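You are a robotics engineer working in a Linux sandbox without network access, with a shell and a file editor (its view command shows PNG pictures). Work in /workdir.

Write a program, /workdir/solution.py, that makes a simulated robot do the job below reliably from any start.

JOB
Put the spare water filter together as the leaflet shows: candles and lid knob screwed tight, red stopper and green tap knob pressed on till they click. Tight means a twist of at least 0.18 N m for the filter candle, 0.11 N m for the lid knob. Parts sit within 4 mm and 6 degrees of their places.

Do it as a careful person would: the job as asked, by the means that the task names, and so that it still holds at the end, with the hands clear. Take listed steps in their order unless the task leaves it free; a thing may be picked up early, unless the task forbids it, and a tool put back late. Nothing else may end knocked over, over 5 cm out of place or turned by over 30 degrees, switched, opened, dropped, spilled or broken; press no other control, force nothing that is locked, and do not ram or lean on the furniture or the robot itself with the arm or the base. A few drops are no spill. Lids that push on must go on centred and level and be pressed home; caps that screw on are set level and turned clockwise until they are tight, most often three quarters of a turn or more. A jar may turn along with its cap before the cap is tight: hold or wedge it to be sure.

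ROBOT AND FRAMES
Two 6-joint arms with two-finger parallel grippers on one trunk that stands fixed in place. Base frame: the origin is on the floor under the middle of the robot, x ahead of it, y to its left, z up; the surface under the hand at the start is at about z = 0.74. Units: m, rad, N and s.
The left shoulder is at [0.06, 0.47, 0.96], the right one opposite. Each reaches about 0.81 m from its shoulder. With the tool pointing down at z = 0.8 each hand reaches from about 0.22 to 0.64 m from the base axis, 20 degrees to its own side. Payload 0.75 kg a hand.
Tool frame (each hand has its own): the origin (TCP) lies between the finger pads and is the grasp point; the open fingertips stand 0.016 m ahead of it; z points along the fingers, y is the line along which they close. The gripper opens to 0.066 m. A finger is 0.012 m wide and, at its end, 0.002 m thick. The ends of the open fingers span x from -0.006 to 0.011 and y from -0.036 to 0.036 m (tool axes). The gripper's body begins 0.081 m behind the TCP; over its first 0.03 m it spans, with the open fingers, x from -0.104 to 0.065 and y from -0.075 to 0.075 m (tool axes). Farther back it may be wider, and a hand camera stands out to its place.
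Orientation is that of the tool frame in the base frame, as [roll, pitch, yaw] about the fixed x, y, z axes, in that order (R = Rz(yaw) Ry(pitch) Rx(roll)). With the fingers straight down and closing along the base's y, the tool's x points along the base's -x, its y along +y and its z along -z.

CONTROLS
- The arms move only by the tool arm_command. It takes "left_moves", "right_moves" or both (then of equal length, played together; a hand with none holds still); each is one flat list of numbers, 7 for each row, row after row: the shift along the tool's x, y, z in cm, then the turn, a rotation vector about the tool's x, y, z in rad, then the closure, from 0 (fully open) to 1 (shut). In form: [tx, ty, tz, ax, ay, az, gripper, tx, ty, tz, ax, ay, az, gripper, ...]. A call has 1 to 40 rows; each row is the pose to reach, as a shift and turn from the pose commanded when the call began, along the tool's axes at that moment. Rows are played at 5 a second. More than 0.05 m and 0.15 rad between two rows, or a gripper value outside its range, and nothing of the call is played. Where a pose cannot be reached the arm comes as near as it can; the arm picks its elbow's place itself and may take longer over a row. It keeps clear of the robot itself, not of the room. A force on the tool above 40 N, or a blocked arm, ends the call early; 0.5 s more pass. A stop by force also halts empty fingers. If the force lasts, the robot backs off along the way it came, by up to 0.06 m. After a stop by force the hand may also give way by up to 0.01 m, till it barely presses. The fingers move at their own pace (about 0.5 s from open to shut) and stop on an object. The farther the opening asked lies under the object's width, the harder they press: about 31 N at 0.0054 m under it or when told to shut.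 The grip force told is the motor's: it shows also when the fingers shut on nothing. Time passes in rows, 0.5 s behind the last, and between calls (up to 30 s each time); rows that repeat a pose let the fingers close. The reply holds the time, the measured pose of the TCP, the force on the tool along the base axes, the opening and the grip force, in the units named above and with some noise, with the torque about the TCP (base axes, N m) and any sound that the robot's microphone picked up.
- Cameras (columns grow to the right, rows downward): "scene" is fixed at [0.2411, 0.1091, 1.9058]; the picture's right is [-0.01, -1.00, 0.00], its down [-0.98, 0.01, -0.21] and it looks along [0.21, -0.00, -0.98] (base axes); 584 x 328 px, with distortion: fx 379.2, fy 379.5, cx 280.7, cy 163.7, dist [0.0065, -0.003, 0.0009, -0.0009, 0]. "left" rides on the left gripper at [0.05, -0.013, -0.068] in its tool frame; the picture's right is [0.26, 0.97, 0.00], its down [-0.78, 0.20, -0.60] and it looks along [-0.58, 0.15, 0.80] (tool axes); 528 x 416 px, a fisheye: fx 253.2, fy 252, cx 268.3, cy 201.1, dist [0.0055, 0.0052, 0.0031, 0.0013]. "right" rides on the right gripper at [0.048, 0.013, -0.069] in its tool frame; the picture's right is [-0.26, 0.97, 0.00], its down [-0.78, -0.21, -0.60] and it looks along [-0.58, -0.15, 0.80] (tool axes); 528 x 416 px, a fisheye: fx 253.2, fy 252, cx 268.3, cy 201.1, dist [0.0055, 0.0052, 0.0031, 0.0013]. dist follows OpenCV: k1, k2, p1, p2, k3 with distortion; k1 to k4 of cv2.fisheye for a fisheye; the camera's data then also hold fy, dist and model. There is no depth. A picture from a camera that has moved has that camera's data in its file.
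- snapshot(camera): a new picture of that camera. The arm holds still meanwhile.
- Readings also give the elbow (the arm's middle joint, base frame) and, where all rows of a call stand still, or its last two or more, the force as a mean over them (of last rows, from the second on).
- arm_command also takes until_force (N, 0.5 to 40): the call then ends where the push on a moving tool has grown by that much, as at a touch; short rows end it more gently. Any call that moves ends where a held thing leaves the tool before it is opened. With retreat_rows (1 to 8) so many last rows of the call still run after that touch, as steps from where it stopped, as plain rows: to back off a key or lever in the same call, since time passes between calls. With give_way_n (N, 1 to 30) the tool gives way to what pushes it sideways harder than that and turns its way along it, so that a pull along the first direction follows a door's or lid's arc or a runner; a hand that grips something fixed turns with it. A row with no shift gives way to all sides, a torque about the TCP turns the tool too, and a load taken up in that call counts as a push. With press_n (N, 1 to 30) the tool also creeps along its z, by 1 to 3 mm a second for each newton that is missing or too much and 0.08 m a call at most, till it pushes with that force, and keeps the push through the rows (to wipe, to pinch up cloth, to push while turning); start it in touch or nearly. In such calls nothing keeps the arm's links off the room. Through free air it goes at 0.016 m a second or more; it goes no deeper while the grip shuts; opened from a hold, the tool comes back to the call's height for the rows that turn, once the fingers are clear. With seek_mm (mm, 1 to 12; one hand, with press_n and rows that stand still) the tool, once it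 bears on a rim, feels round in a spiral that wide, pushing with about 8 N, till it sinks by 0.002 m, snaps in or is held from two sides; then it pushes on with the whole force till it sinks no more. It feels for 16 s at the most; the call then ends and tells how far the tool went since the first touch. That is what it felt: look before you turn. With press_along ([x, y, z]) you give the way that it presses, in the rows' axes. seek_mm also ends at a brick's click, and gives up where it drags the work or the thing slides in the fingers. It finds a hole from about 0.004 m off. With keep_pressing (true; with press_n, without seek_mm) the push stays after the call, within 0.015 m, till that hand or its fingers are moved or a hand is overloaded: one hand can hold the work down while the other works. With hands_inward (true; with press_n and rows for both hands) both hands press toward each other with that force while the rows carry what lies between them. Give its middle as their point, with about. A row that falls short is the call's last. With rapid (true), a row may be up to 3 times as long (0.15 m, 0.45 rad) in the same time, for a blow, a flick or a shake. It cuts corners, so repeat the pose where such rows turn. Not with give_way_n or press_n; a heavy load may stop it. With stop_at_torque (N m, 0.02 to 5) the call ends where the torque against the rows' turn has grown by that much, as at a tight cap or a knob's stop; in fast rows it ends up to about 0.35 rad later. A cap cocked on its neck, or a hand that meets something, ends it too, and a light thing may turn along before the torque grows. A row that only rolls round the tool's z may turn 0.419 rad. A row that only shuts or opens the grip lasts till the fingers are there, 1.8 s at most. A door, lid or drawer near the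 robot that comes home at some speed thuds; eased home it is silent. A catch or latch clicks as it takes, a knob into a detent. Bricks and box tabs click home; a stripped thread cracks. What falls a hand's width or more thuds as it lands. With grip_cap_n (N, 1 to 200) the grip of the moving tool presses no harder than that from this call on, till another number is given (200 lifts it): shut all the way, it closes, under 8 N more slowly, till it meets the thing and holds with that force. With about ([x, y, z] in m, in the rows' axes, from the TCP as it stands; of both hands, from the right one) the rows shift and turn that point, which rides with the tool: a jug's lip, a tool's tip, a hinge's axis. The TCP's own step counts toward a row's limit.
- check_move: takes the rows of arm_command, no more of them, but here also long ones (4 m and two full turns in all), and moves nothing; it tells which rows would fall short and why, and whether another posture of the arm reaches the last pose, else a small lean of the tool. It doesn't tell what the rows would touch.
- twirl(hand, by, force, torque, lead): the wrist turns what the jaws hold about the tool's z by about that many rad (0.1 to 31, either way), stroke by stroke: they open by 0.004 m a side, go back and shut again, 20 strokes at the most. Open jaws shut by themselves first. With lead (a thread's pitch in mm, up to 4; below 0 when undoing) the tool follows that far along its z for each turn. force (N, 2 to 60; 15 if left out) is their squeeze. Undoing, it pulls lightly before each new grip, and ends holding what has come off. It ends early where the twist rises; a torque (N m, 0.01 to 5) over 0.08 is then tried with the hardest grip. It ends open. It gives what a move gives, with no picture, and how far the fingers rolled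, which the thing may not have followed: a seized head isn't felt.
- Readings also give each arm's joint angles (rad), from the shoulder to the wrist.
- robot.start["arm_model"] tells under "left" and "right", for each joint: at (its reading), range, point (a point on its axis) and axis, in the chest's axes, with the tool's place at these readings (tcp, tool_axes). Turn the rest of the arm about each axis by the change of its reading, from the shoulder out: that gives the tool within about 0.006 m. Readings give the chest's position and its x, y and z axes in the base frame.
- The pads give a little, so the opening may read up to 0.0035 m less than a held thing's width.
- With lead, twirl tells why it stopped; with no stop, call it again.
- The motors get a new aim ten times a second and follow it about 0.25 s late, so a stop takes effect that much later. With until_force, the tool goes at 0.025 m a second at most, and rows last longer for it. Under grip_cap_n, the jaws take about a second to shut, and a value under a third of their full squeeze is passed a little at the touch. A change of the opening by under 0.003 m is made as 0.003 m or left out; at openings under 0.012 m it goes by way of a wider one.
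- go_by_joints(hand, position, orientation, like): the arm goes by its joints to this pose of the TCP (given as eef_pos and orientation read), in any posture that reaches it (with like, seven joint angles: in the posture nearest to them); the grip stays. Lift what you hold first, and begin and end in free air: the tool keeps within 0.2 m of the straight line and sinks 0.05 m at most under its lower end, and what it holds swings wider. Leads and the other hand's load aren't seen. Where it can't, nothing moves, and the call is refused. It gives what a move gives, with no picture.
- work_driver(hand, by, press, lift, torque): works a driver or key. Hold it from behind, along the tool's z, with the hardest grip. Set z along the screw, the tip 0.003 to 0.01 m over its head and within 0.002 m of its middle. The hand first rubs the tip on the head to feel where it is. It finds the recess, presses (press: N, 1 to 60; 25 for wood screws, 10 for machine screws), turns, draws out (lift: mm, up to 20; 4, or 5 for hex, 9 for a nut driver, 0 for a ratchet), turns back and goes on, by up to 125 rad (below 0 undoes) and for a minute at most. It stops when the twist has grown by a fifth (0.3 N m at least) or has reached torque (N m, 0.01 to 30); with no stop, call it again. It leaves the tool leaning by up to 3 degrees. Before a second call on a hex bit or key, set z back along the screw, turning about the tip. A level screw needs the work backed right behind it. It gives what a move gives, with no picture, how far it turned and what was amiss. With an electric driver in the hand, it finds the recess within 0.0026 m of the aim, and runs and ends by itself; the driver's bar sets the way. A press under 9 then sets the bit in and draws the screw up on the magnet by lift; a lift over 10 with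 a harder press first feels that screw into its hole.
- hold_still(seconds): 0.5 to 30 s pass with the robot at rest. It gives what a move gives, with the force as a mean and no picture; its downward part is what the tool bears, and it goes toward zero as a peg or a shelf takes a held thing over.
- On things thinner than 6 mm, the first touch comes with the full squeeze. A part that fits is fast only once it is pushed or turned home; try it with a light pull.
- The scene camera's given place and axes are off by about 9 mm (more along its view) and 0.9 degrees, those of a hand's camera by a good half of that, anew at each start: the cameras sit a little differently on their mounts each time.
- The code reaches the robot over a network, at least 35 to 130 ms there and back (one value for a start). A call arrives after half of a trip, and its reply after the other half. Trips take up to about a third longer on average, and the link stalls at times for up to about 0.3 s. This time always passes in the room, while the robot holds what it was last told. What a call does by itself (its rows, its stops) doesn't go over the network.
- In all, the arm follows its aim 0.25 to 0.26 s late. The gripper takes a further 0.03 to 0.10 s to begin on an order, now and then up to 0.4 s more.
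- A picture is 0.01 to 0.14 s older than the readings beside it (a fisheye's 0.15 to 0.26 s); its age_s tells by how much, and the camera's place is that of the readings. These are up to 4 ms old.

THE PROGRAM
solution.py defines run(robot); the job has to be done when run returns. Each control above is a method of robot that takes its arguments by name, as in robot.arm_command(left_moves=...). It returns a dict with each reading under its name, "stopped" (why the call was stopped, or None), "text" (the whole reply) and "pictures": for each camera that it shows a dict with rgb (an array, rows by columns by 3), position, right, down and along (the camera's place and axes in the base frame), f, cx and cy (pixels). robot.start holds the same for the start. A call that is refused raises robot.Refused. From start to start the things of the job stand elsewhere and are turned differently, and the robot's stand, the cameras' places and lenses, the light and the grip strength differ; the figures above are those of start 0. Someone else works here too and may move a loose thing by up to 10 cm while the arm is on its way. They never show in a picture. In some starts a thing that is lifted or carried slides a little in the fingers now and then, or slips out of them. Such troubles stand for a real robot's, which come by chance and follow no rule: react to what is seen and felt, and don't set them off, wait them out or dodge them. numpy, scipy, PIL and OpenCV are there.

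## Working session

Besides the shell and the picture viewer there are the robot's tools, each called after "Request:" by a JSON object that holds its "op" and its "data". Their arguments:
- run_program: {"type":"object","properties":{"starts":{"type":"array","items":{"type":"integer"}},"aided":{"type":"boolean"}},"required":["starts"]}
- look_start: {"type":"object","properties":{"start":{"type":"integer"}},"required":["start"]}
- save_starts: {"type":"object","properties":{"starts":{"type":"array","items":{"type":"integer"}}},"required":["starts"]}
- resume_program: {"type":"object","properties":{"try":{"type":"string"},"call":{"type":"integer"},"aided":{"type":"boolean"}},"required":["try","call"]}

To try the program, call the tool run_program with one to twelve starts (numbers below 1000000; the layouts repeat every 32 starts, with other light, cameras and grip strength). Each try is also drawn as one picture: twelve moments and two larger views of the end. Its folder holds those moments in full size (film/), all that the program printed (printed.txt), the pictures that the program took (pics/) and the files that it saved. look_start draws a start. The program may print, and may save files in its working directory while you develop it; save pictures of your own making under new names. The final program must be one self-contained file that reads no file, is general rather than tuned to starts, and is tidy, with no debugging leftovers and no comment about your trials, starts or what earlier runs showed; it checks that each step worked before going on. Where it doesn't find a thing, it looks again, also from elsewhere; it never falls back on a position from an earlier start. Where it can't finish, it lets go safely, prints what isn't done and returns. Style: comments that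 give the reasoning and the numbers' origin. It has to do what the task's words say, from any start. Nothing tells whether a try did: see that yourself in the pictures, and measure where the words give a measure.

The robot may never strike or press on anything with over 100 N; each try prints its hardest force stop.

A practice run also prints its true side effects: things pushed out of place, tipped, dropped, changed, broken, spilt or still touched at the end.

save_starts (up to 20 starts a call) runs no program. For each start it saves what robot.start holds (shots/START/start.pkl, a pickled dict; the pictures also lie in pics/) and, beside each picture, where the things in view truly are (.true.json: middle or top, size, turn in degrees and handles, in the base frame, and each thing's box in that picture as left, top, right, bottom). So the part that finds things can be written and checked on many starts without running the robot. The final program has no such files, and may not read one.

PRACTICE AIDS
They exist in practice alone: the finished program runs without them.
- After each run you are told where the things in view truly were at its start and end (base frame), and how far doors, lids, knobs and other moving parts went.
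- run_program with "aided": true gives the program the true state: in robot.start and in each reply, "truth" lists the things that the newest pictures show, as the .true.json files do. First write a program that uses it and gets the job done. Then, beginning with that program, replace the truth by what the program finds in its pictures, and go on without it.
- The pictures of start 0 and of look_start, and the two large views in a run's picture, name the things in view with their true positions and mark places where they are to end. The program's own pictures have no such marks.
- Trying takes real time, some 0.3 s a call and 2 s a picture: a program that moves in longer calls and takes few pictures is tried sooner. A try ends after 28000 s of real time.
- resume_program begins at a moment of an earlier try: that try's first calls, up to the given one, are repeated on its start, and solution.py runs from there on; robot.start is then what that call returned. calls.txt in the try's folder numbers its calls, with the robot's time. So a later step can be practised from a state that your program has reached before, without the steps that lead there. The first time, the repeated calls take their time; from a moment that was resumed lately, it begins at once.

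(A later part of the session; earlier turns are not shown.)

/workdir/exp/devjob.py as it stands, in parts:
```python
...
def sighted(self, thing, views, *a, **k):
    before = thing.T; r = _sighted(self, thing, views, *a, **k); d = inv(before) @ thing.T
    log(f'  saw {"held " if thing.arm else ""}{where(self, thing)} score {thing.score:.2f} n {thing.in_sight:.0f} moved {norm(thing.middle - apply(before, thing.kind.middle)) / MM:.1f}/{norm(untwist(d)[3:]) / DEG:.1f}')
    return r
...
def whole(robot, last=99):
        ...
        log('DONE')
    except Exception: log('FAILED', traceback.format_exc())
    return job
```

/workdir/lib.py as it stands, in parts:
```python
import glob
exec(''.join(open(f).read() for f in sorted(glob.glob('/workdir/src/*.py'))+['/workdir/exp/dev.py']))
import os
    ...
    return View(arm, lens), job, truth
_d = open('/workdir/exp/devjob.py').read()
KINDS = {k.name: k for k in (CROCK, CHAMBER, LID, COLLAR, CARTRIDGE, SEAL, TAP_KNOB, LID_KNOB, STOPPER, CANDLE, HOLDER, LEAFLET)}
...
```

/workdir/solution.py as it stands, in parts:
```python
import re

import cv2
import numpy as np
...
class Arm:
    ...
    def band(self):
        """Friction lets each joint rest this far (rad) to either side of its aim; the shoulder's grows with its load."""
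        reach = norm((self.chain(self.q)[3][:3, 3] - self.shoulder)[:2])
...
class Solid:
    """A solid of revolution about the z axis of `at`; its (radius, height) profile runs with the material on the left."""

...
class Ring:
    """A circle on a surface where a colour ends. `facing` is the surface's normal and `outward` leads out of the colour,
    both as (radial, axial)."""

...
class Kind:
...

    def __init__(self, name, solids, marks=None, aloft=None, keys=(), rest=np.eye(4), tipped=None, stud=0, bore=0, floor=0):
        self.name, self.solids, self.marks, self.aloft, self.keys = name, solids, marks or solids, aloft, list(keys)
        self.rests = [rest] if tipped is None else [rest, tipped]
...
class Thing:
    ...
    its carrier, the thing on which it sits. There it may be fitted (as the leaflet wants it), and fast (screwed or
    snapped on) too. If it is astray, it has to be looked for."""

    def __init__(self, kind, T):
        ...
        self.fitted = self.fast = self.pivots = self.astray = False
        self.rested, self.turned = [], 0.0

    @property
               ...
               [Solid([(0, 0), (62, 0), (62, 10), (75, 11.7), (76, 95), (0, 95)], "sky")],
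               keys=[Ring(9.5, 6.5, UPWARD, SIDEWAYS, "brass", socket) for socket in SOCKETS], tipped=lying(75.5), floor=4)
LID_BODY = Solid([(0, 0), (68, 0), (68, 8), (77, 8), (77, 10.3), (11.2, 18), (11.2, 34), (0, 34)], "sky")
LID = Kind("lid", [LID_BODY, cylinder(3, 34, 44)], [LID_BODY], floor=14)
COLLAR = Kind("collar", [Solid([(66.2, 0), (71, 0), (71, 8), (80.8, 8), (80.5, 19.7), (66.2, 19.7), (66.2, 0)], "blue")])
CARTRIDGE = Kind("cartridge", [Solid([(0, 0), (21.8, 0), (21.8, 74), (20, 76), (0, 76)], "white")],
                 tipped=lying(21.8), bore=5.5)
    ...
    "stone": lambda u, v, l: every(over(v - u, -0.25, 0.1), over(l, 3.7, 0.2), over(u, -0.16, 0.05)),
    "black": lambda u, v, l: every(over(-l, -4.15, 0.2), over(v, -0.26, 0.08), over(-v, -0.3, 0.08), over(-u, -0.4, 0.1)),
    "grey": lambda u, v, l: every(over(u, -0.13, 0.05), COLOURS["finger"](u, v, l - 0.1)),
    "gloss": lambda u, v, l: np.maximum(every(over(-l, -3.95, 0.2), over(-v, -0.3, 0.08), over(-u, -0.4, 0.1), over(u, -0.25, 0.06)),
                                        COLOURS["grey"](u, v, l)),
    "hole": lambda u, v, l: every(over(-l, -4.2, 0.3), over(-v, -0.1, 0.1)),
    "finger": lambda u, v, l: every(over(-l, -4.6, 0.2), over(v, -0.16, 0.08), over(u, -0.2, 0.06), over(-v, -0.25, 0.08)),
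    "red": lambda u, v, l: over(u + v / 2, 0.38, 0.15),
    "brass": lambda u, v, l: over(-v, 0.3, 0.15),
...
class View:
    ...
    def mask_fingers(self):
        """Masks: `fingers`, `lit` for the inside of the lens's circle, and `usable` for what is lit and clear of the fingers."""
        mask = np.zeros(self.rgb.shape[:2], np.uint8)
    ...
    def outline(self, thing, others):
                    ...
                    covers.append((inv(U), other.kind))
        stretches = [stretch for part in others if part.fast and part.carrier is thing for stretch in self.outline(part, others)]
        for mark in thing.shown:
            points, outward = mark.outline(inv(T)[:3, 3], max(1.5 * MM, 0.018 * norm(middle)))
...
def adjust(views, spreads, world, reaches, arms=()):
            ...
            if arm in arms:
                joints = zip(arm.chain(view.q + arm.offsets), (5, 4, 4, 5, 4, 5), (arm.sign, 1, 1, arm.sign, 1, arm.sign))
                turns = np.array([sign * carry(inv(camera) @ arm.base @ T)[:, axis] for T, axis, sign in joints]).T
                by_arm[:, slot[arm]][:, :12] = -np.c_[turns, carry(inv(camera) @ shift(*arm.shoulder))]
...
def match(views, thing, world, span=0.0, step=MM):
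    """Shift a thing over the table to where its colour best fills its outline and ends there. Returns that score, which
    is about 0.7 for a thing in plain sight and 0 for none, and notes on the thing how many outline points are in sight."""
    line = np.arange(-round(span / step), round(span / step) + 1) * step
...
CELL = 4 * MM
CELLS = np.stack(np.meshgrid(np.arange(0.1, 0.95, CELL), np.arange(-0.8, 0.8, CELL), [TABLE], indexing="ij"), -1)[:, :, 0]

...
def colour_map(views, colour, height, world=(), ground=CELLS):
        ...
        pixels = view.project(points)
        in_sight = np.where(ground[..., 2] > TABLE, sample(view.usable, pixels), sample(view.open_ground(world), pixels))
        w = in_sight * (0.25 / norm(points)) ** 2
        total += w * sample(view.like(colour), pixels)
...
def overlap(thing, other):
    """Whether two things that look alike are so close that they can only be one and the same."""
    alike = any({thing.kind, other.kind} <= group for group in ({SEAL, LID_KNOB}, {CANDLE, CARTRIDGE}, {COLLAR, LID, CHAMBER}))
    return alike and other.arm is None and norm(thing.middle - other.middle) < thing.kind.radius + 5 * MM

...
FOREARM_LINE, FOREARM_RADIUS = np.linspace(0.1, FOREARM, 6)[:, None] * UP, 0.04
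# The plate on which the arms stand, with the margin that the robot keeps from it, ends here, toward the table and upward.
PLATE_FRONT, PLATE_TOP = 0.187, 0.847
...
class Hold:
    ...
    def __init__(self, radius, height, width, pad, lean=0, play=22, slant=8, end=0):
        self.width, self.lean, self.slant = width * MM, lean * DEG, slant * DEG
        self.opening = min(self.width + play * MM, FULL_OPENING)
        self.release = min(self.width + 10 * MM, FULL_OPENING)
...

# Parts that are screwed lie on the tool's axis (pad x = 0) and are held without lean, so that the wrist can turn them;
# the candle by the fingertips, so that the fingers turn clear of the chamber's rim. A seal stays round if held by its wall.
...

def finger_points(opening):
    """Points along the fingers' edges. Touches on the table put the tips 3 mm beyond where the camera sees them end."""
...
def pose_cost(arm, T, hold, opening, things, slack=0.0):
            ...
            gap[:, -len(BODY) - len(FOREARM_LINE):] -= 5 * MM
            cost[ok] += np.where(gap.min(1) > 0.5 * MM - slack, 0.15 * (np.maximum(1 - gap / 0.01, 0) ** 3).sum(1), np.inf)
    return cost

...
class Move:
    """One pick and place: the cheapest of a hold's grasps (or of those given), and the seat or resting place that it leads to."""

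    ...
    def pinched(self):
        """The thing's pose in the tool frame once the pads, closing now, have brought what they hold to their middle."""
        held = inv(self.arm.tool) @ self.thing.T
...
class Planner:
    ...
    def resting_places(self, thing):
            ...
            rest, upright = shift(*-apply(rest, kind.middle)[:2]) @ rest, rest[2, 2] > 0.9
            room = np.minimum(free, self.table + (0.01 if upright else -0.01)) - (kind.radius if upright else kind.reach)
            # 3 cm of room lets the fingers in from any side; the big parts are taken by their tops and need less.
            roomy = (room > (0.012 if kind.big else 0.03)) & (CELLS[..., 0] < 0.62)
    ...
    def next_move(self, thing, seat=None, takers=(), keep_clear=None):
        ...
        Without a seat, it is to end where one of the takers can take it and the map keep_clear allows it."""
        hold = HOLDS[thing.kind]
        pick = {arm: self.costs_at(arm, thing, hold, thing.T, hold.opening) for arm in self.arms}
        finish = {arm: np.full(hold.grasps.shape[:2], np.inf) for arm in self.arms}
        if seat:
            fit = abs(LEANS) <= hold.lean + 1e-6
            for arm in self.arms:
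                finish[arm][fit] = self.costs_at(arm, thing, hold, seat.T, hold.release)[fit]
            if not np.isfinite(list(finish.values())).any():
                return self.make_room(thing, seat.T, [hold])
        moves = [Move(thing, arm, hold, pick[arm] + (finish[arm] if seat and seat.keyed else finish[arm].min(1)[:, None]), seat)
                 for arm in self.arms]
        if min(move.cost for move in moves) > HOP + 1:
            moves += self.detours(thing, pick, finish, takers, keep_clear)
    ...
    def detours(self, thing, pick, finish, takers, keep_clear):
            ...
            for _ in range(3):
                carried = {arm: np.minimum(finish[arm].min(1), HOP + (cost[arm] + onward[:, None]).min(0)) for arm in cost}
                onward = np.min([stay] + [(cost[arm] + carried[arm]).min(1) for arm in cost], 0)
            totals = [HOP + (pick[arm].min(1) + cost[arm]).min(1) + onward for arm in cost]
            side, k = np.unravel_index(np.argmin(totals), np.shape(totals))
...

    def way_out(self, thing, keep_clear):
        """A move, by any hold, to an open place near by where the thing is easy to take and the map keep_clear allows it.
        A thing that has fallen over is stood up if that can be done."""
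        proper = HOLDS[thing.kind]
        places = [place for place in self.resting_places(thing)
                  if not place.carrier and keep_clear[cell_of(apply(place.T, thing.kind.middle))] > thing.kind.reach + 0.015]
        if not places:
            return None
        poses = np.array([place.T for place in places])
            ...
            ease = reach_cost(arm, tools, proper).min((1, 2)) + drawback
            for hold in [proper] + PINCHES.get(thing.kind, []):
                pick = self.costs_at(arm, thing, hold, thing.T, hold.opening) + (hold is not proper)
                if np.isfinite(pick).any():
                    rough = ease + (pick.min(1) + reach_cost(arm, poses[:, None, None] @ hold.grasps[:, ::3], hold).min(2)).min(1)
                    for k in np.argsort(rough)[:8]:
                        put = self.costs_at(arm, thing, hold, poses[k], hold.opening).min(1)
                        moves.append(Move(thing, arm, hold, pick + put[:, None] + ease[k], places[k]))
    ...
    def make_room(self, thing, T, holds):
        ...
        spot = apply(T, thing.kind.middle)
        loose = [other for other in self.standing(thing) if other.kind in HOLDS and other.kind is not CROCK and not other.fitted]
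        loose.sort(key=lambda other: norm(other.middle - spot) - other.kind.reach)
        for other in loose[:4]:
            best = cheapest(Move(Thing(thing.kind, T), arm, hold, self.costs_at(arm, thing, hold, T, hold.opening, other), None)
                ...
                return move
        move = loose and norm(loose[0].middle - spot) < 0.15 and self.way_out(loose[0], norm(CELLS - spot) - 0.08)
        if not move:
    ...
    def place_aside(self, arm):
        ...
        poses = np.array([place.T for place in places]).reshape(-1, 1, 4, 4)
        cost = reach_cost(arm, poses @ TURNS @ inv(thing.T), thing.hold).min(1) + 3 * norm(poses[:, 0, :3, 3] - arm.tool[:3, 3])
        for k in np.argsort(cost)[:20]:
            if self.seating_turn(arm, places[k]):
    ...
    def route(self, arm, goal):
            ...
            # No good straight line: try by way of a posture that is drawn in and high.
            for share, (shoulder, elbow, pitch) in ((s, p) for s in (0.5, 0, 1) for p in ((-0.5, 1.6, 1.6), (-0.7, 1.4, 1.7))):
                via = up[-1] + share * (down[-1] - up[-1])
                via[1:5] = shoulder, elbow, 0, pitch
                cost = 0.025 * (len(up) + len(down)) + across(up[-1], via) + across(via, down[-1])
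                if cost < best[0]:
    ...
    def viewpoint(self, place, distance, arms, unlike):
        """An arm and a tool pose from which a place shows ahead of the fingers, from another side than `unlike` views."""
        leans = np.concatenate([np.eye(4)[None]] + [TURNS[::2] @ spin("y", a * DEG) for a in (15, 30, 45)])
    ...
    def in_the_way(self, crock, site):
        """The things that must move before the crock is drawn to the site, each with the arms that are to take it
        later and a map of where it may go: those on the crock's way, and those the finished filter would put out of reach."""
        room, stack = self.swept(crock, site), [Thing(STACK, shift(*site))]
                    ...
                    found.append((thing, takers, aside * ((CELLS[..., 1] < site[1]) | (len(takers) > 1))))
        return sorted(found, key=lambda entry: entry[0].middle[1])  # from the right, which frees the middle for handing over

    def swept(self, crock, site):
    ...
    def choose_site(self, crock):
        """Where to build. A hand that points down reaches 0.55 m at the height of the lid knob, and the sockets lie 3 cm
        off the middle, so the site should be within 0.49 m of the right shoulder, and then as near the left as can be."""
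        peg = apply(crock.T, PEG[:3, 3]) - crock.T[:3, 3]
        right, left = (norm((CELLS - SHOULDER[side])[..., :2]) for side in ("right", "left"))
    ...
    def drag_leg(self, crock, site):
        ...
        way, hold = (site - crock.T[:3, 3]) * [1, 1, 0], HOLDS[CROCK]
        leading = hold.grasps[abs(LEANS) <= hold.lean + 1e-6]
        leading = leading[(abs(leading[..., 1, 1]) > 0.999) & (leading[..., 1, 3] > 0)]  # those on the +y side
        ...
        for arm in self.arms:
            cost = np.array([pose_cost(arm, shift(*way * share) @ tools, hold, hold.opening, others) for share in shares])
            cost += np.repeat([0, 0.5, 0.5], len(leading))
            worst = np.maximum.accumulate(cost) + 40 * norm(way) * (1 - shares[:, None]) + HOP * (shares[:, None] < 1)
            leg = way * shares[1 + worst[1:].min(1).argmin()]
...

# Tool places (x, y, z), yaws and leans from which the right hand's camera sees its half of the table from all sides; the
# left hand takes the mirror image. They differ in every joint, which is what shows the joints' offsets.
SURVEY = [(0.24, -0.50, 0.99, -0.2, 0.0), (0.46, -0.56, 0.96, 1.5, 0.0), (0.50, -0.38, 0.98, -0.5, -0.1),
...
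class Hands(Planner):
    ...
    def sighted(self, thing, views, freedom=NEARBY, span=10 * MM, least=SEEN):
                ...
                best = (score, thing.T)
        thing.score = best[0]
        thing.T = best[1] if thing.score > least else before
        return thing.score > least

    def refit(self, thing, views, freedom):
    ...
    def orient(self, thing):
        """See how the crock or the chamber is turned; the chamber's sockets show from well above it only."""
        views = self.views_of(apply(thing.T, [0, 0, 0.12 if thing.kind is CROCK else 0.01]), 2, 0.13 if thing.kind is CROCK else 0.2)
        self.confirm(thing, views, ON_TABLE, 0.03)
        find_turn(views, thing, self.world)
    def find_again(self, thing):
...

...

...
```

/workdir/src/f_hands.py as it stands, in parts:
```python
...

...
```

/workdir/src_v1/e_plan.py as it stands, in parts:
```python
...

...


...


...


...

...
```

```bash
cd /workdir && cat > /tmp/e.py <<'EOF'
from ed import *
sub(A, "import re\n", '''"""Puts the spare water filter together, in the leaflet's order.

1. Both hand cameras survey the table. Models of the parts are fitted to the pictures together with each arm's joint
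   offsets and camera mount, which brings the readings' error of several millimetres and degrees down to about one.
2. The crock is drawn to a place over which a hand can point straight down.
3. Each part is looked at, taken, looked at in the hand and over its seat, and felt into place. A part that lies, or is
   out of one arm's reach, is set down on the way: on the table, or upright in the candle holder.
4. Each step is checked: a click by its sound, a screw by its turns and its twist, the rest by looking. After a mishap
   the hands are freed, what has gone astray is looked for, and the step is begun anew.

Units are m, rad and N unless a name or comment says otherwise.
"""
import re
''')
sub(B, '''"""Friction lets each joint rest this far (rad) to either side of its aim; the shoulder's grows with its load."""''',
 '''"""How far friction lets each joint rest to either side of its aim; the shoulder's band grows with its load."""''')
sub(C, '''"""A solid of revolution about the z axis of `at`; its (radius, height) profile runs with the material on the left."""''',
 '''"""A solid of revolution about the z axis of `at`. Its (radius, height) profile has the material on its left."""''')
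sub(C, '''    """A circle on a surface where a colour ends. `facing` is the surface's normal and `outward` leads out of the colour,
    both as (radial, axial)."""''', '''    """A circle on a surface where a colour ends. `facing` is the surface's normal and `outward` leads out of the
    colour, both as (radial, axial)."""''')
sub(C, "rest=np.eye(4), tipped=None, stud=0, bore=0, floor=0):", "rest=np.eye(4), tipped=None,\n                 stud=0, bore=0, floor=0):")
sub(C, "for socket in SOCKETS], tipped=lying(75.5), floor=4)", "for socket in SOCKETS],\n               tipped=lying(75.5), floor=4)")
sub(C, 'COLLAR = Kind("collar", [Solid(', 'COLLAR = Kind("collar",\n              [Solid(')
sub(C, '''    snapped on) too. If it is astray, it has to be looked for."""''', '''    snapped on) too. If it is astray, it has to be looked for."""''')
sub(C, "        self.rested, self.turned = [], 0.0\n", '''        self.rested = []  # where it has been set down
        self.turned = 0.0  # how far it has been screwed
        self.in_sight = 0  # how many points of its outline showed at the last look
''')
sub(D, '''    "black": lambda u, v, l: every(over(-l, -4.15, 0.2), over(v, -0.26, 0.08), over(-v, -0.3, 0.08), over(-u, -0.4, 0.1)),
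''', '''    "muted": lambda u, v, l: every(over(-v, -0.3, 0.08), over(-u, -0.4, 0.1)),
    "black": lambda u, v, l: every(COLOURS["muted"](u, v, l), over(-l, -4.15, 0.2), over(v, -0.26, 0.08)),
    "dark": lambda u, v, l: every(COLOURS["muted"](u, v, l), over(-l, -3.95, 0.2), over(u, -0.25, 0.06)),
''')
between(D, '    "gloss": lambda', '    "hole":', '''    "gloss": lambda u, v, l: np.maximum(COLOURS["dark"](u, v, l), COLOURS["grey"](u, v, l)),
''')
sub(D, '''over(-l, -4.6, 0.2), over(v, -0.16, 0.08), over(u, -0.2, 0.06), over(-v, -0.25, 0.08)),''',
 '''over(-l, -4.6, 0.2), over(v, -0.16, 0.08), over(u, -0.2, 0.06),
                                    over(-v, -0.25, 0.08)),''')
sub(D, '''            pixels = self.project(apply(inv(self.camera), CELLS[norm((CELLS - [0.46, 0, TABLE]) / [0.16, 0.55, 1]) < 1]))
''', '''            ahead = CELLS[norm((CELLS[..., :2] - [0.46, 0]) / [0.16, 0.55]) < 1]
            pixels = self.project(apply(inv(self.camera), ahead))
''')
sub(D, '''"""Masks: `fingers`, `lit` for the inside of the lens's circle, and `usable` for what is lit and clear of the fingers."""''',
 '''"""Masks: `fingers`, `lit` for the inside of the lens's circle, and `usable` for what is lit beside them."""''')
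sub(D, '''        stretches = [stretch for part in others if part.fast and part.carrier is thing for stretch in self.outline(part, others)]
''', '''        parts = [other for other in others if other.fast and other.carrier is thing]
        stretches = [stretch for part in parts for stretch in self.outline(part, others)]
''')
sub(D, '''                joints = zip(arm.chain(view.q + arm.offsets), (5, 4, 4, 5, 4, 5), (arm.sign, 1, 1, arm.sign, 1, arm.sign))
''', '''                joints = zip(arm.chain(view.q + arm.offsets), (5, 4, 4, 5, 4, 5),  # 4: turn about y, 5: about z
                             (arm.sign, 1, 1, arm.sign, 1, arm.sign))
''')
sub(D, '''    """Shift a thing over the table to where its colour best fills its outline and ends there. Returns that score, which
    is about 0.7 for a thing in plain sight and 0 for none, and notes on the thing how many outline points are in sight."""''',
 '''    """Shift a thing over the table to where its colour best fills its outline and ends there. Returns that score, which
    is about 0.7 for a thing in plain sight and 0 for none."""''')
sub(D, '''CELLS = np.stack(np.meshgrid(np.arange(0.1, 0.95, CELL), np.arange(-0.8, 0.8, CELL), [TABLE], indexing="ij"), -1)[:, :, 0]''',
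 '''CELLS = shift(np.arange(0.1, 0.95, CELL)[:, None], np.arange(-0.8, 0.8, CELL), TABLE)[..., :3, 3].copy()''')
sub(D, '''        in_sight = np.where(ground[..., 2] > TABLE, sample(view.usable, pixels), sample(view.open_ground(world), pixels))
''', '''        raised = ground[..., 2] > TABLE
        in_sight = np.where(raised, sample(view.usable, pixels), sample(view.open_ground(world), pixels))
''')
sub(D, '''    alike = any({thing.kind, other.kind} <= group for group in ({SEAL, LID_KNOB}, {CANDLE, CARTRIDGE}, {COLLAR, LID, CHAMBER}))
''', '''    groups = {SEAL, LID_KNOB}, {CANDLE, CARTRIDGE}, {COLLAR, LID, CHAMBER}
    alike = any({thing.kind, other.kind} <= group for group in groups)
''')
sub(P, "# The plate on which the arms stand, with the margin that the robot keeps from it, ends here, toward the table and upward.",
 "# Where the plate under the arms ends, with the margin that the robot keeps from it: toward the table, and upward.")
between(P, "# Parts that are screwed lie on", "def finger_points", '''# Parts that are screwed lie on the tool's axis (pad x = 0) and are held without lean, so that the wrist can turn them.
HOLDS = {
    CROCK: Hold(75, 108, 6, (3, 4), lean=45),
    TAP_KNOB: Hold(0, 11, 23, (3, 8), lean=20),
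    CARTRIDGE: Hold(0, 62, 44, (3, 5), lean=20),
    COLLAR: Hold(73.5, 14, 14.5, (3, 9), lean=30),
    CHAMBER: Hold(74, 84, 4, (3, 4), lean=30),
    STOPPER: Hold(0, 32, 14, (3, 10), lean=20),
    SEAL: Hold(14, 8, 9, (4.3, 14.5), lean=20, play=14),  # by its wall, so that it stays round
    CANDLE: Hold(0, 66, 34.5, (0, 11)),  # by the fingertips, so that the fingers turn clear of the chamber's rim
    LID: Hold(0, 28, 22.5, (3, 11), lean=30),
    LID_KNOB: Hold(0, 11, 31, (0, 10)),
}
# Shallow holds with little play, which only serve to bring a thing out of a tight or far spot, or off its head.
PINCHES = {
    TAP_KNOB: [Hold(0, height, 23, (4, 14), play=10, slant=31, end=end) for height, end in ((14, 0), (6, 180))],
    CARTRIDGE: [Hold(0, height, 44, (4, 12), play=12, slant=slant, end=end)
                for height, slant, end in ((66, 8, 0), (60, 46, 0), (16, 46, 180))],
    STOPPER: [Hold(0, height, 14, (4, 13), play=10, slant=31, end=end) for height in (21, 28, 36) for end in (0, 180)],
    SEAL: [Hold(0, 6, 33, (4, 13), play=15)],
    CANDLE: [Hold(0, height, 35, (4, 12), play=12, slant=46, end=end) for height in (14, 40, 66) for end in (0, 180)],
    LID_KNOB: [Hold(0, 15, 31, (4, 14), play=12)],
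}


''')
sub(P, '''    """How good tool poses are for an arm. It must also reach 3 cm higher and keep its body off the table. It had best
    point straight down; leaning by over 48 degrees toward the camera, which then looks over the work, is a last resort."""''',
'''    """How good tool poses are for an arm. It must also reach 3 cm higher and keep its body off the table. It had best
    point straight down; a lean of 49 to 58 degrees toward the camera, which then looks over the work, is a last resort.
    """''')
sub(P, '''            cost[ok] += np.where(gap.min(1) > 0.5 * MM - slack, 0.15 * (np.maximum(1 - gap / 0.01, 0) ** 3).sum(1), np.inf)
''', '''            crowding = 0.15 * (np.maximum(1 - gap / 0.01, 0) ** 3).sum(1)
            cost[ok] += np.where(gap.min(1) > 0.5 * MM - slack, crowding, np.inf)
''')
sub(P, '''"""One pick and place: the cheapest of a hold's grasps (or of those given), and the seat or resting place that it leads to."""''',
 '''"""One pick and place: the cheapest of a hold's grasps (or of those given), and the seat that it leads to."""''')
sub(P, '''"""The thing's pose in the tool frame once the pads, closing now, have brought what they hold to their middle."""''',
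 '''"""The thing's pose in the tool frame once the pads, closing now, have brought it to their middle."""''')
sub(P, '''            room = np.minimum(free, self.table + (0.01 if upright else -0.01)) - (kind.radius if upright else kind.reach)
''', '''            size, brink = (kind.radius, -0.01) if upright else (kind.reach, 0.01)
            room = np.minimum(free, self.table - brink) - size
''')
sub(P, '''        moves = [Move(thing, arm, hold, pick[arm] + (finish[arm] if seat and seat.keyed else finish[arm].min(1)[:, None]), seat)
                 for arm in self.arms]
''', '''        keyed = seat and seat.keyed
        moves = [Move(thing, arm, hold, pick[arm] + (finish[arm] if keyed else finish[arm].min(1)[:, None]), seat)
                 for arm in self.arms]
''')
sub(P, '''                carried = {arm: np.minimum(finish[arm].min(1), HOP + (cost[arm] + onward[:, None]).min(0)) for arm in cost}
''', '''                carried = {arm: np.minimum(finish[arm].min(1), HOP + (cost[arm] + onward[:, None]).min(0))
                           for arm in cost}
''')
between(P, "    def way_out(self", "        if not places:\n            return None", '''    def way_out(self, thing, keep_clear):
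        """A move, by any hold, to an open place near by where the thing is easy to take and the map keep_clear allows
        it. A thing that has fallen over is stood up if that can be done."""
        proper, kind = HOLDS[thing.kind], thing.kind
        places = [place for place in self.resting_places(thing)
                  if not place.carrier and keep_clear[cell_of(apply(place.T, kind.middle))] > kind.reach + 0.015]
''')
sub(P, "for hold in [proper] + PINCHES.get(thing.kind, []):\n                pick", "for hold in [proper] + PINCHES.get(kind, []):\n                pick")
sub(P, '''                    rough = ease + (pick.min(1) + reach_cost(arm, poses[:, None, None] @ hold.grasps[:, ::3], hold).min(2)).min(1)
                    for k in np.argsort(rough)[:8]:
''', '''                    rough = reach_cost(arm, poses[:, None, None] @ hold.grasps[:, ::3], hold).min(2)
                    for k in np.argsort(ease + (pick.min(1) + rough).min(1))[:8]:
''')
between(P, "        loose = [other for other in self.standing(thing) if other.kind in HOLDS", "        move = loose and norm", '''        loose = [other for other in self.standing(thing, *self.things(CROCK)) if other.kind in HOLDS and not other.fitted]
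        loose.sort(key=lambda other: norm(other.middle - spot) - other.kind.reach)
        for other in loose[:4]:
            best = cheapest(Move(Thing(thing.kind, T), arm, hold,
                                 self.costs_at(arm, thing, hold, T, hold.opening, other), None)
                            for arm in self.arms for hold in holds)
            if best:
                move = self.way_out(other, room_beside(footprint(apply(best.tool, hand_points(best.hold.opening)))))
                if move:
                    return move
''')
sub(P, "        loose = [other for other in self.standing(thing, *self.things(CROCK)) if other.kind in HOLDS and not other.fitted]\n",
 "        loose = [other for other in self.standing(thing)\n                 if other.kind in HOLDS and other.kind is not CROCK and not other.fitted]\n")
sub(P, '''        cost = reach_cost(arm, poses @ TURNS @ inv(thing.T), thing.hold).min(1) + 3 * norm(poses[:, 0, :3, 3] - arm.tool[:3, 3])
''', '''        cost = (reach_cost(arm, poses @ TURNS @ inv(thing.T), thing.hold).min(1)
                + 3 * norm(poses[:, 0, :3, 3] - arm.tool[:3, 3]))
''')
sub(P, '''            for share, (shoulder, elbow, pitch) in ((s, p) for s in (0.5, 0, 1) for p in ((-0.5, 1.6, 1.6), (-0.7, 1.4, 1.7))):
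                via = up[-1] + share * (down[-1] - up[-1])
                via[1:5] = shoulder, elbow, 0, pitch
''', '''            for share, drawn_in in product((0.5, 0, 1), ((-0.5, 1.6, 0, 1.6), (-0.7, 1.4, 0, 1.7))):
                via = up[-1] + share * (down[-1] - up[-1])
                via[1:5] = drawn_in
''')
sub(A, "import re\n", "import re\nfrom itertools import product\n")
sub(P, '''"""An arm and a tool pose from which a place shows ahead of the fingers, from another side than `unlike` views."""''',
 '''"""An arm and a tool pose that show a place ahead of the fingers, from another side than the views `unlike`."""''')
sub(P, '''        later and a map of where it may go: those on the crock's way, and those the finished filter would put out of reach."""''',
 '''        later and a map of where it may go: those on the crock's way, and those that the finished filter would put out
        of reach."""''')
sub(P, '''        return sorted(found, key=lambda entry: entry[0].middle[1])  # from the right, which frees the middle for handing over
''', '''        # From the right, which frees the middle for handing over.
        return sorted(found, key=lambda entry: entry[0].middle[1])
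''')
sub(P, '''        """Where to build. A hand that points down reaches 0.55 m at the height of the lid knob, and the sockets lie 3 cm
        off the middle, so the site should be within 0.49 m of the right shoulder, and then as near the left as can be."""''',
 '''        """Where to build. A hand that points down reaches 0.55 m at the height of the lid knob, and the sockets lie
        3 cm off the middle, so the site should be within 0.49 m of the right shoulder, and then as near the left one as
        can be."""''')
sub(P, '''            cost = np.array([pose_cost(arm, shift(*way * share) @ tools, hold, hold.opening, others) for share in shares])
''', '''            cost = np.array([pose_cost(arm, shift(*way * share) @ tools, hold, hold.opening, others)
                             for share in shares])
''')
sub(H, '''# Tool places (x, y, z), yaws and leans from which the right hand's camera sees its half of the table from all sides; the
# left hand takes the mirror image.''', '''# Tool places (x, y, z), yaws and leans from which the right hand's camera sees its half of the table from all sides;
# the left hand takes the mirror image.''')
sub(H, '''        Friction sets the robot's own gentle stops off in free air, so from such a stop or from `near` on the arm goes in
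        steps of 1.3 mm,''', '''        Friction sets the robot's own gentle stops off in free air, so from such a stop or from `near` on the arm goes
        in steps of 1.3 mm,''')
sub(H, '''        views = self.views_of(apply(thing.T, [0, 0, 0.12 if thing.kind is CROCK else 0.01]), 2, 0.13 if thing.kind is CROCK else 0.2)
''', '''        height, distance = (0.12, 0.13) if thing.kind is CROCK else (0.01, 0.2)
        views = self.views_of(apply(thing.T, height * UP), 2, distance)
''')
sub(H, '''        """Look for a thing that is astray: with the things that it is stacked with, then on its own near its last place,
        and unless it is plain to see there, all over the table."""''', '''        """Look for a thing that is astray: with the things that it is stacked with, then on its own near its last
        place, and unless it is plain to see there, all over the table."""''')
sub(H, "norm(CELLS - thing.middle * [1, 1, 0] - TABLE * UP) < 0.2)", "norm((CELLS - thing.middle)[..., :2]) < 0.2)")
sub(H, '''"""The best sign of a thing on the allowed cells, checked from close by: its score, a twin there, and the views."""''',
 '''"""The best sign of a thing on the allowed cells, checked from close by: its score, a twin there, the views."""''')
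sub(H, '''        move = cheapest(Move(thing, arm, hold, self.costs_at(arm, thing, hold, thing.T, hold.opening)[fit], None, hold.grasps[fit])
                        for arm in self.arms)
''', '''        move = cheapest(Move(thing, arm, hold, self.costs_at(arm, thing, hold, thing.T, hold.opening)[hold.seating], None,
                             hold.grasps[hold.seating]) for arm in self.arms)
''')
sub(H, '''        hold = HOLDS[thing.kind]
        fit = abs(LEANS) <= hold.lean + 1e-6
        move = cheapest(Move(thing, arm, hold, self.costs_at(arm, thing, hold, thing.T, hold.opening)[hold.seating], None,
                             hold.grasps[hold.seating]) for arm in self.arms)
''', '''        hold = HOLDS[thing.kind]
        costs = {arm: self.costs_at(arm, thing, hold, thing.T, hold.opening)[hold.seating] for arm in self.arms}
        move = cheapest(Move(thing, arm, hold, costs[arm], None, hold.grasps[hold.seating]) for arm in self.arms)
''')
sub(P, "        self.width, self.lean, self.slant = width * MM, lean * DEG, slant * DEG\n", "        self.width, self.slant = width * MM, slant * DEG\n        self.seating = abs(LEANS) < (lean + 1) * DEG\n")
sub(P, '''            fit = abs(LEANS) <= hold.lean + 1e-6
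            for arm in self.arms:
                finish[arm][fit] = self.costs_at(arm, thing, hold, seat.T, hold.release)[fit]
''', '''            for arm in self.arms:
                finish[arm][hold.seating] = self.costs_at(arm, thing, hold, seat.T, hold.release)[hold.seating]
''')
sub(P, "leading = hold.grasps[abs(LEANS) <= hold.lean + 1e-6]", "leading = hold.grasps[hold.seating]")
sub(H, '''        self.refit(thing, [view], np.r_[0.7 * MM + 3.5 * MM * abs(arm.tool[2, :3]), 0.01, 0.15 if thing.pivots else 0.015, 0.02])
''', '''        downward = 0.7 * MM + 3.5 * MM * abs(arm.tool[2, :3])
        self.refit(thing, [view], np.r_[downward, 0.01, 0.15 if thing.pivots else 0.015, 0.02])
''')
sub(H, '''"""Lower the held thing from clear above a rim that is `depth` high to the pose T. Returns how far it stays above T."""''',
 '''"""Lower the held thing to the pose T from clear above a rim `depth` high. Returns how far it stays above T."""''')
sub(H, '''"""Aims that turn the held part on by these angles, clockwise about the upright through centre, and push it down."""''',
 '''"""Aims that push the held part down and turn it on by these angles, clockwise about centre."""''')
sub(H, '''"""Turn the held part down its thread of so many turns till it takes the twist `tight`; thing.turned keeps count.''',
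 '''"""Turn the held part down its thread of so many turns till it takes the twist `tight`. Returns whether it does.''')
sub(J, '''"""Bring a thing over a seat that takes it `depth` deep. Returns the arm that holds it, and the seat as turned."""''',
 '''"""Bring a thing over a seat that takes it `depth` deep. Returns its arm, and the seat as turned."""''')
sub(J, '''        thing = next((thing for thing in self.things(kind) if thing.fitted and not thing.fast), None) or self.loose(kind)
''', '''        begun = [thing for thing in self.things(kind) if thing.fitted and not thing.fast]
        thing = begun[0] if begun else self.loose(kind)
''')
sub(J, "# The thread's mouth centres a part from 2 mm off, but takes it too little deep to feel; the turns will tell.",
 "# The thread's mouth centres a part from 2 mm off, but is too shallow to feel; the turns will tell.")
sub(H, '''        thing.score = best[0]
        thing.T = best[1] if thing.score > least else before
        return thing.score > least
''', '''        score, T = best
        thing.T = T if score > least else before
        return score > least
''')
sub(H, '''        room = [gaps(apply(arm.fk(way), finger_points(opening)), self.standing()).min()
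                for opening in openings]
''', '''        room = [gaps(apply(arm.fk(way), finger_points(opening)), self.standing()).min() for opening in openings]
''')
sub('/workdir/exp/devjob.py', "score {thing.score:.2f} n {thing.in_sight:.0f}", "score {evidence(views, thing, self.world):.2f} n {thing.in_sight:.0f}")
sub('/workdir/exp/devjob.py', "    except Exception: log('FAILED', traceback.format_exc())\n", '''    except Exception:
        log('FAILED', traceback.format_exc())
        try: job.give_up(); log('GAVE UP')
        except Exception: log('GIVE UP FAILED', traceback.format_exc())
''')
EOF
python3 /tmp/e.py; awk 'length>120{print FILENAME":"FNR": "$0}' src/*.py | cut -c1-175; ./mk.sh; cat > exp/lint.py <<'EOF'
import ast,builtins,collections,re
src=open('/workdir/solution.py').read(); t=ast.parse(src)
defs=set(); uses=collections.Counter(); attrs=collections.Counter(); stores=set()
for n in ast.walk(t):
    if isinstance(n,(ast.FunctionDef,ast.ClassDef)): defs.add(n.name)
    elif isinstance(n,ast.Name):
        if isinstance(n.ctx,ast.Load): uses[n.id]+=1
        else: defs.add(n.id)
    elif isinstance(n,ast.arg): defs.add(n.arg)
    elif isinstance(n,ast.alias): defs.add(n.asname or n.name)
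    elif isinstance(n,ast.ExceptHandler) and n.name: defs.add(n.name)
    elif isinstance(n,ast.Attribute):
        if isinstance(n.ctx,ast.Load): attrs[n.attr]+=1
        else: stores.add(n.attr)
print('undefined',[u for u in uses if u not in defs and not hasattr(builtins,u)])
print('unused',[d for d in defs if not uses[d] and not attrs[d]], [a for a in stores if not attrs[a]])
for f in ast.walk(t):
    if isinstance(f,ast.FunctionDef):
        ld={n.id for n in ast.walk(f) if isinstance(n,ast.Name) and isinstance(n.ctx,ast.Load)}
        st={n.id for n in ast.walk(f) if isinstance(n,ast.Name) and isinstance(n.ctx,ast.Store)}|{a.arg for a in f.args.args}
        if st-ld-{'_','self'}: print(f.name,st-ld-{'_','self'})
print(len(src.split('\n')),'lines')
EOF
python3 exp/lint.py
```

```text
undefined []
unused ['_', 'turn_onto', 'wrap'] []
outline {'gap'}
2389 lines
```

```bash
cd /workdir && cat mk.sh && cat ed.py && wc -l src/*.py exp/*.py && grep -n "def turn_onto" -A14 src/a_geometry.py && grep -n "def wrap" -A6 src/a_geometry.py && grep -n "wrap\|turn_onto" -r src exp/*.py *.py | grep -v solution.py | head -30
```

```text
#!/bin/bash
# mk.sh exp/eN.py : dev build ; mk.sh : final build
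cd /workdir; if [ -n "$1" ]; then cat src/*.py exp/dev.py exp/devjob.py "$1" > solution.py; else cat src/*.py > solution.py; fi; python3 -m py_compile solution.py
def sub(path, old, new):
    s=open(path).read(); assert s.count(old)==1, (path, old[:50], s.count(old)); open(path,'w').write(s.replace(old,new))
def between(path, a, b, new):
    s=open(path).read(); i=s.index(a); j=s.index(b,i+1) if b else len(s); open(path,'w').write(s[:i]+new+s[j:])
A,B,C,D,P,H,J=['/workdir/src/'+n+'.py' for n in ('a_geometry','b_arm','c_parts','d_vision','e_plan','f_hands','g_job')]
   108 src/a_geometry.py
   262 src/b_arm.py
   280 src/c_parts.py
   503 src/d_vision.py
   497 src/e_plan.py
   489 src/f_hands.py
   249 src/g_job.py
    20 exp/c1.py
    27 exp/c2.py
    24 exp/col.py
    62 exp/dev.py
   155 exp/devjob.py
    26 exp/drop.py
    20 exp/e1.py
    18 exp/e10.py
    47 exp/e11.py
    29 exp/e12.py
    30 exp/e13.py
    38 exp/e2.py
    29 exp/e3.py
    26 exp/e4.py
    33 exp/e5.py
    16 exp/e6.py
    18 exp/e7.py
    13 exp/e8.py
    13 exp/e9.py
     1 exp/full.py
    20 exp/h1.py
    23 exp/h2.py
    55 exp/lib0.py
    22 exp/lint.py
    18 exp/o1.py
    22 exp/o2.py
    54 exp/p1.py
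    57 exp/p2.py
    17 exp/p3.py
    10 exp/p4.py
    59 exp/p5.py
    17 exp/peek.py
    16 exp/q1.py
    31 exp/r1.py
     7 exp/r2.py
     8 exp/s1.py
     7 exp/s2.py
    19 exp/s3.py
    12 exp/show.py
    15 exp/slip.py
    10 exp/t1.py
    17 exp/t10.py
    24 exp/t11.py
     6 exp/t12.py
     7 exp/t13.py
    24 exp/t14.py
    30 exp/t15.py
    13 exp/t16.py
    15 exp/t17.py
    22 exp/t18.py
    10 exp/t19.py
    15 exp/t2.py
     9 exp/t20.py
    48 exp/t3.py
    46 exp/t4.py
    12 exp/t5.py
    38 exp/t6.py
    20 exp/t7.py
    14 exp/t8.py
    31 exp/t9.py
    14 exp/v1.py
   175 exp/vis0.py
  4122 total
102:def turn_onto(a, b):
103-    """The smallest turn that takes direction a to direction b."""
104-    return twist(np.r_[0, 0, 0, unit(np.cross(a, b)) * angle_between(a, b)])
105-
106-
107-def millimetres(*rows):
108-    return np.array(rows, float) * MM
94:def wrap(angle):
95-    return (angle + np.pi) % (2 * np.pi) - np.pi
96-
97-
98-def angle_between(a, b):
99-    return np.arctan2(norm(np.cross(a, b)), np.sum(a * b, -1))
100-
src/b_arm.py:196:        # 20 rows of 0.12 rad keep a call's rotation vectors clear of their wrap at pi.
src/b_arm.py:211:        line[:, 5] = np.unwrap(np.r_[self.q[5], line[:, 5]])[1:]
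src/a_geometry.py:94:def wrap(angle):
src/a_geometry.py:102:def turn_onto(a, b):
exp/dev.py:20:    if thing.kind in (CROCK, CHAMBER, HOLDER, LEAFLET): s += f" yaw {wrap(np.arctan2(T[1,0], T[0,0]) - t['yaw'] * DEG) / DEG:.1f}"
exp/devjob.py:3:# ---- dev wrapper: logging and checkpoints
exp/devjob.py:95:    return f"STACK {(C[:2, 3] / MM).round(0)} {c[0]['yaw']} t{c[0]['tilt']} " + ' '.join(f"| {t['name'].split()[-1]} {' '.join('%.0f' % v for v in apply(inv(C), t['centre']) / MM)}" + (f" y{wrap((t['yaw'] - c[0]['yaw']) * DEG) / DEG:.0f}" if 'chamber' in t['name'] else '') + (f" t{t['tilt']}" if t['tilt'] else '')
exp/s3.py:19:    print('    dirs',[(t.name[:4],round(float(wrap(np.arctan2(t.T[1,2],t.T[0,2])-min(truth_of(t.kind,tt),key=lambda u:norm(t.middle-u['centre']))['yaw']*DEG-np.pi/2)/DEG))) for t in world if t.lies and t.kind in (CANDLE,STOPPER)],flush=True)
```

```bash
cd /workdir && cat > /tmp/e.py <<'EOF'
import sys; sys.path.insert(0,'/workdir')
from ed import *
sub(A,'''def wrap(angle):
    return (angle + np.pi) % (2 * np.pi) - np.pi


''','')
sub(A,'''def turn_onto(a, b):
    """The smallest turn that takes direction a to direction b."""
    return twist(np.r_[0, 0, 0, unit(np.cross(a, b)) * angle_between(a, b)])


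''','')
s=open('/workdir/exp/dev.py').read()
open('/workdir/exp/dev.py','w').write('''

def wrap(angle):
    return (angle + np.pi) % (2 * np.pi) - np.pi
'''+s)
EOF
python3 /tmp/e.py && ./mk.sh && python3 exp/lint.py; head -12 exp/dev.py; cat pall.sh; cat exp/s3.py; ls runs | tail -30
```

```text
undefined []
unused ['_'] []
outline {'gap'}
2380 lines


def wrap(angle):
    return (angle + np.pi) % (2 * np.pi) - np.pi


# ---- development helpers
import pickle
np.set_printoptions(precision=4, suppress=True, linewidth=170)
CAL = {8: {'right': ([0.3, 0, 0.3, -1.5, 2.1, -0.1], [8.5, 0.8, 1.5, -2.2, -0.2, 1.5]), 'left': ([0.9, -0.1, 0.2, -3.2, -1.3, 1.9], [-1.9, -1.8, 0.6, 1.2, 3.7, -3.6])}}
def set_cal(arm, s):
    o, b = CAL[s][arm.side]; arm.offsets = np.radians(o); arm.base = shift(*arm.shoulder) @ twist(np.array(b) * MM) @ shift(*-arm.shoulder)
#!/bin/bash
cd /workdir; export OMP_NUM_THREADS=1 OPENBLAS_NUM_THREADS=1; (python3 exp/p1.py $(seq 0 2 31) > v/o1.txt &  python3 exp/p1.py $(seq 1 2 31) > v/o2.txt; wait); sort -n v/o1.txt v/o2.txt | sed 's/([0-9.,-]*)/T/g; s/site([^)]*)//; s/0>0//g' > v/o.txt
import sys,time
exec(open('/workdir/lib.py').read())
for run in sys.argv[1:]:
    t0=time.time()
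    if run.startswith('010'):
        arms,views,tt=load_survey(run); arms=list(arms.values())
        from truth import truth as T_
        tt=T_(int(run.split('start')[1])%32)
    else:
        job,views,tt=survey_of(run); arms=job.arms
    world,missing,table=first_sight(views,arms)
    R=[]
    for t in world:
        m=apply(t.T,t.kind.middle if t.kind is not CROCK else [0,-.026,.06]); ts=truth_of(t.kind,tt)
        if ts: R.append((t,m,min((np.array(u['centre']) for u in ts),key=lambda c:norm(m-c))))
    d=np.array([m-c for t,m,c in R]); c=np.array([c for t,m,c in R]); c0=c-c.mean(0); d-=np.median(d,0)
    w=np.clip((c0[:,0]*d[:,1]-c0[:,1]*d[:,0]).sum()/(c0[:,:2]**2).sum(),-.02,.02); d-=w*np.c_[-c0[:,1],c0[:,0],0*c0[:,0]]; e=norm(d-np.median(d,0))/MM
    print(run,f'{time.time()-t0:.0f}s median {np.median(e):.1f}',[k.name for k in missing],[(r[0].name,round(x,1)) for r,x in zip(R,e) if x>2.5], miss([t for t in world if t.kind is CROCK][0],tt).split('yaw')[1],flush=True)
    print('    dirs',[(t.name[:4],round(float(wrap(np.arctan2(t.T[1,2],t.T[0,2])-min(truth_of(t.kind,tt),key=lambda u:norm(t.middle-u['centre']))['yaw']*DEG-np.pi/2)/DEG))) for t in world if t.lies and t.kind in (CANDLE,STOPPER)],flush=True)
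030_start107
030_start109
030_start110
030_start112
030_start114
030_start116
031_start106
031_start107
031_start109
031_start110
031_start112
031_start114
031_start116
031_start117
031_start119
031_start120
031_start121
031_start123
032_start128
032_start129
032_start130
032_start131
032_start132
032_start133
032_start134
032_start135
032_start136
032_start137
032_start138
032_start139
```

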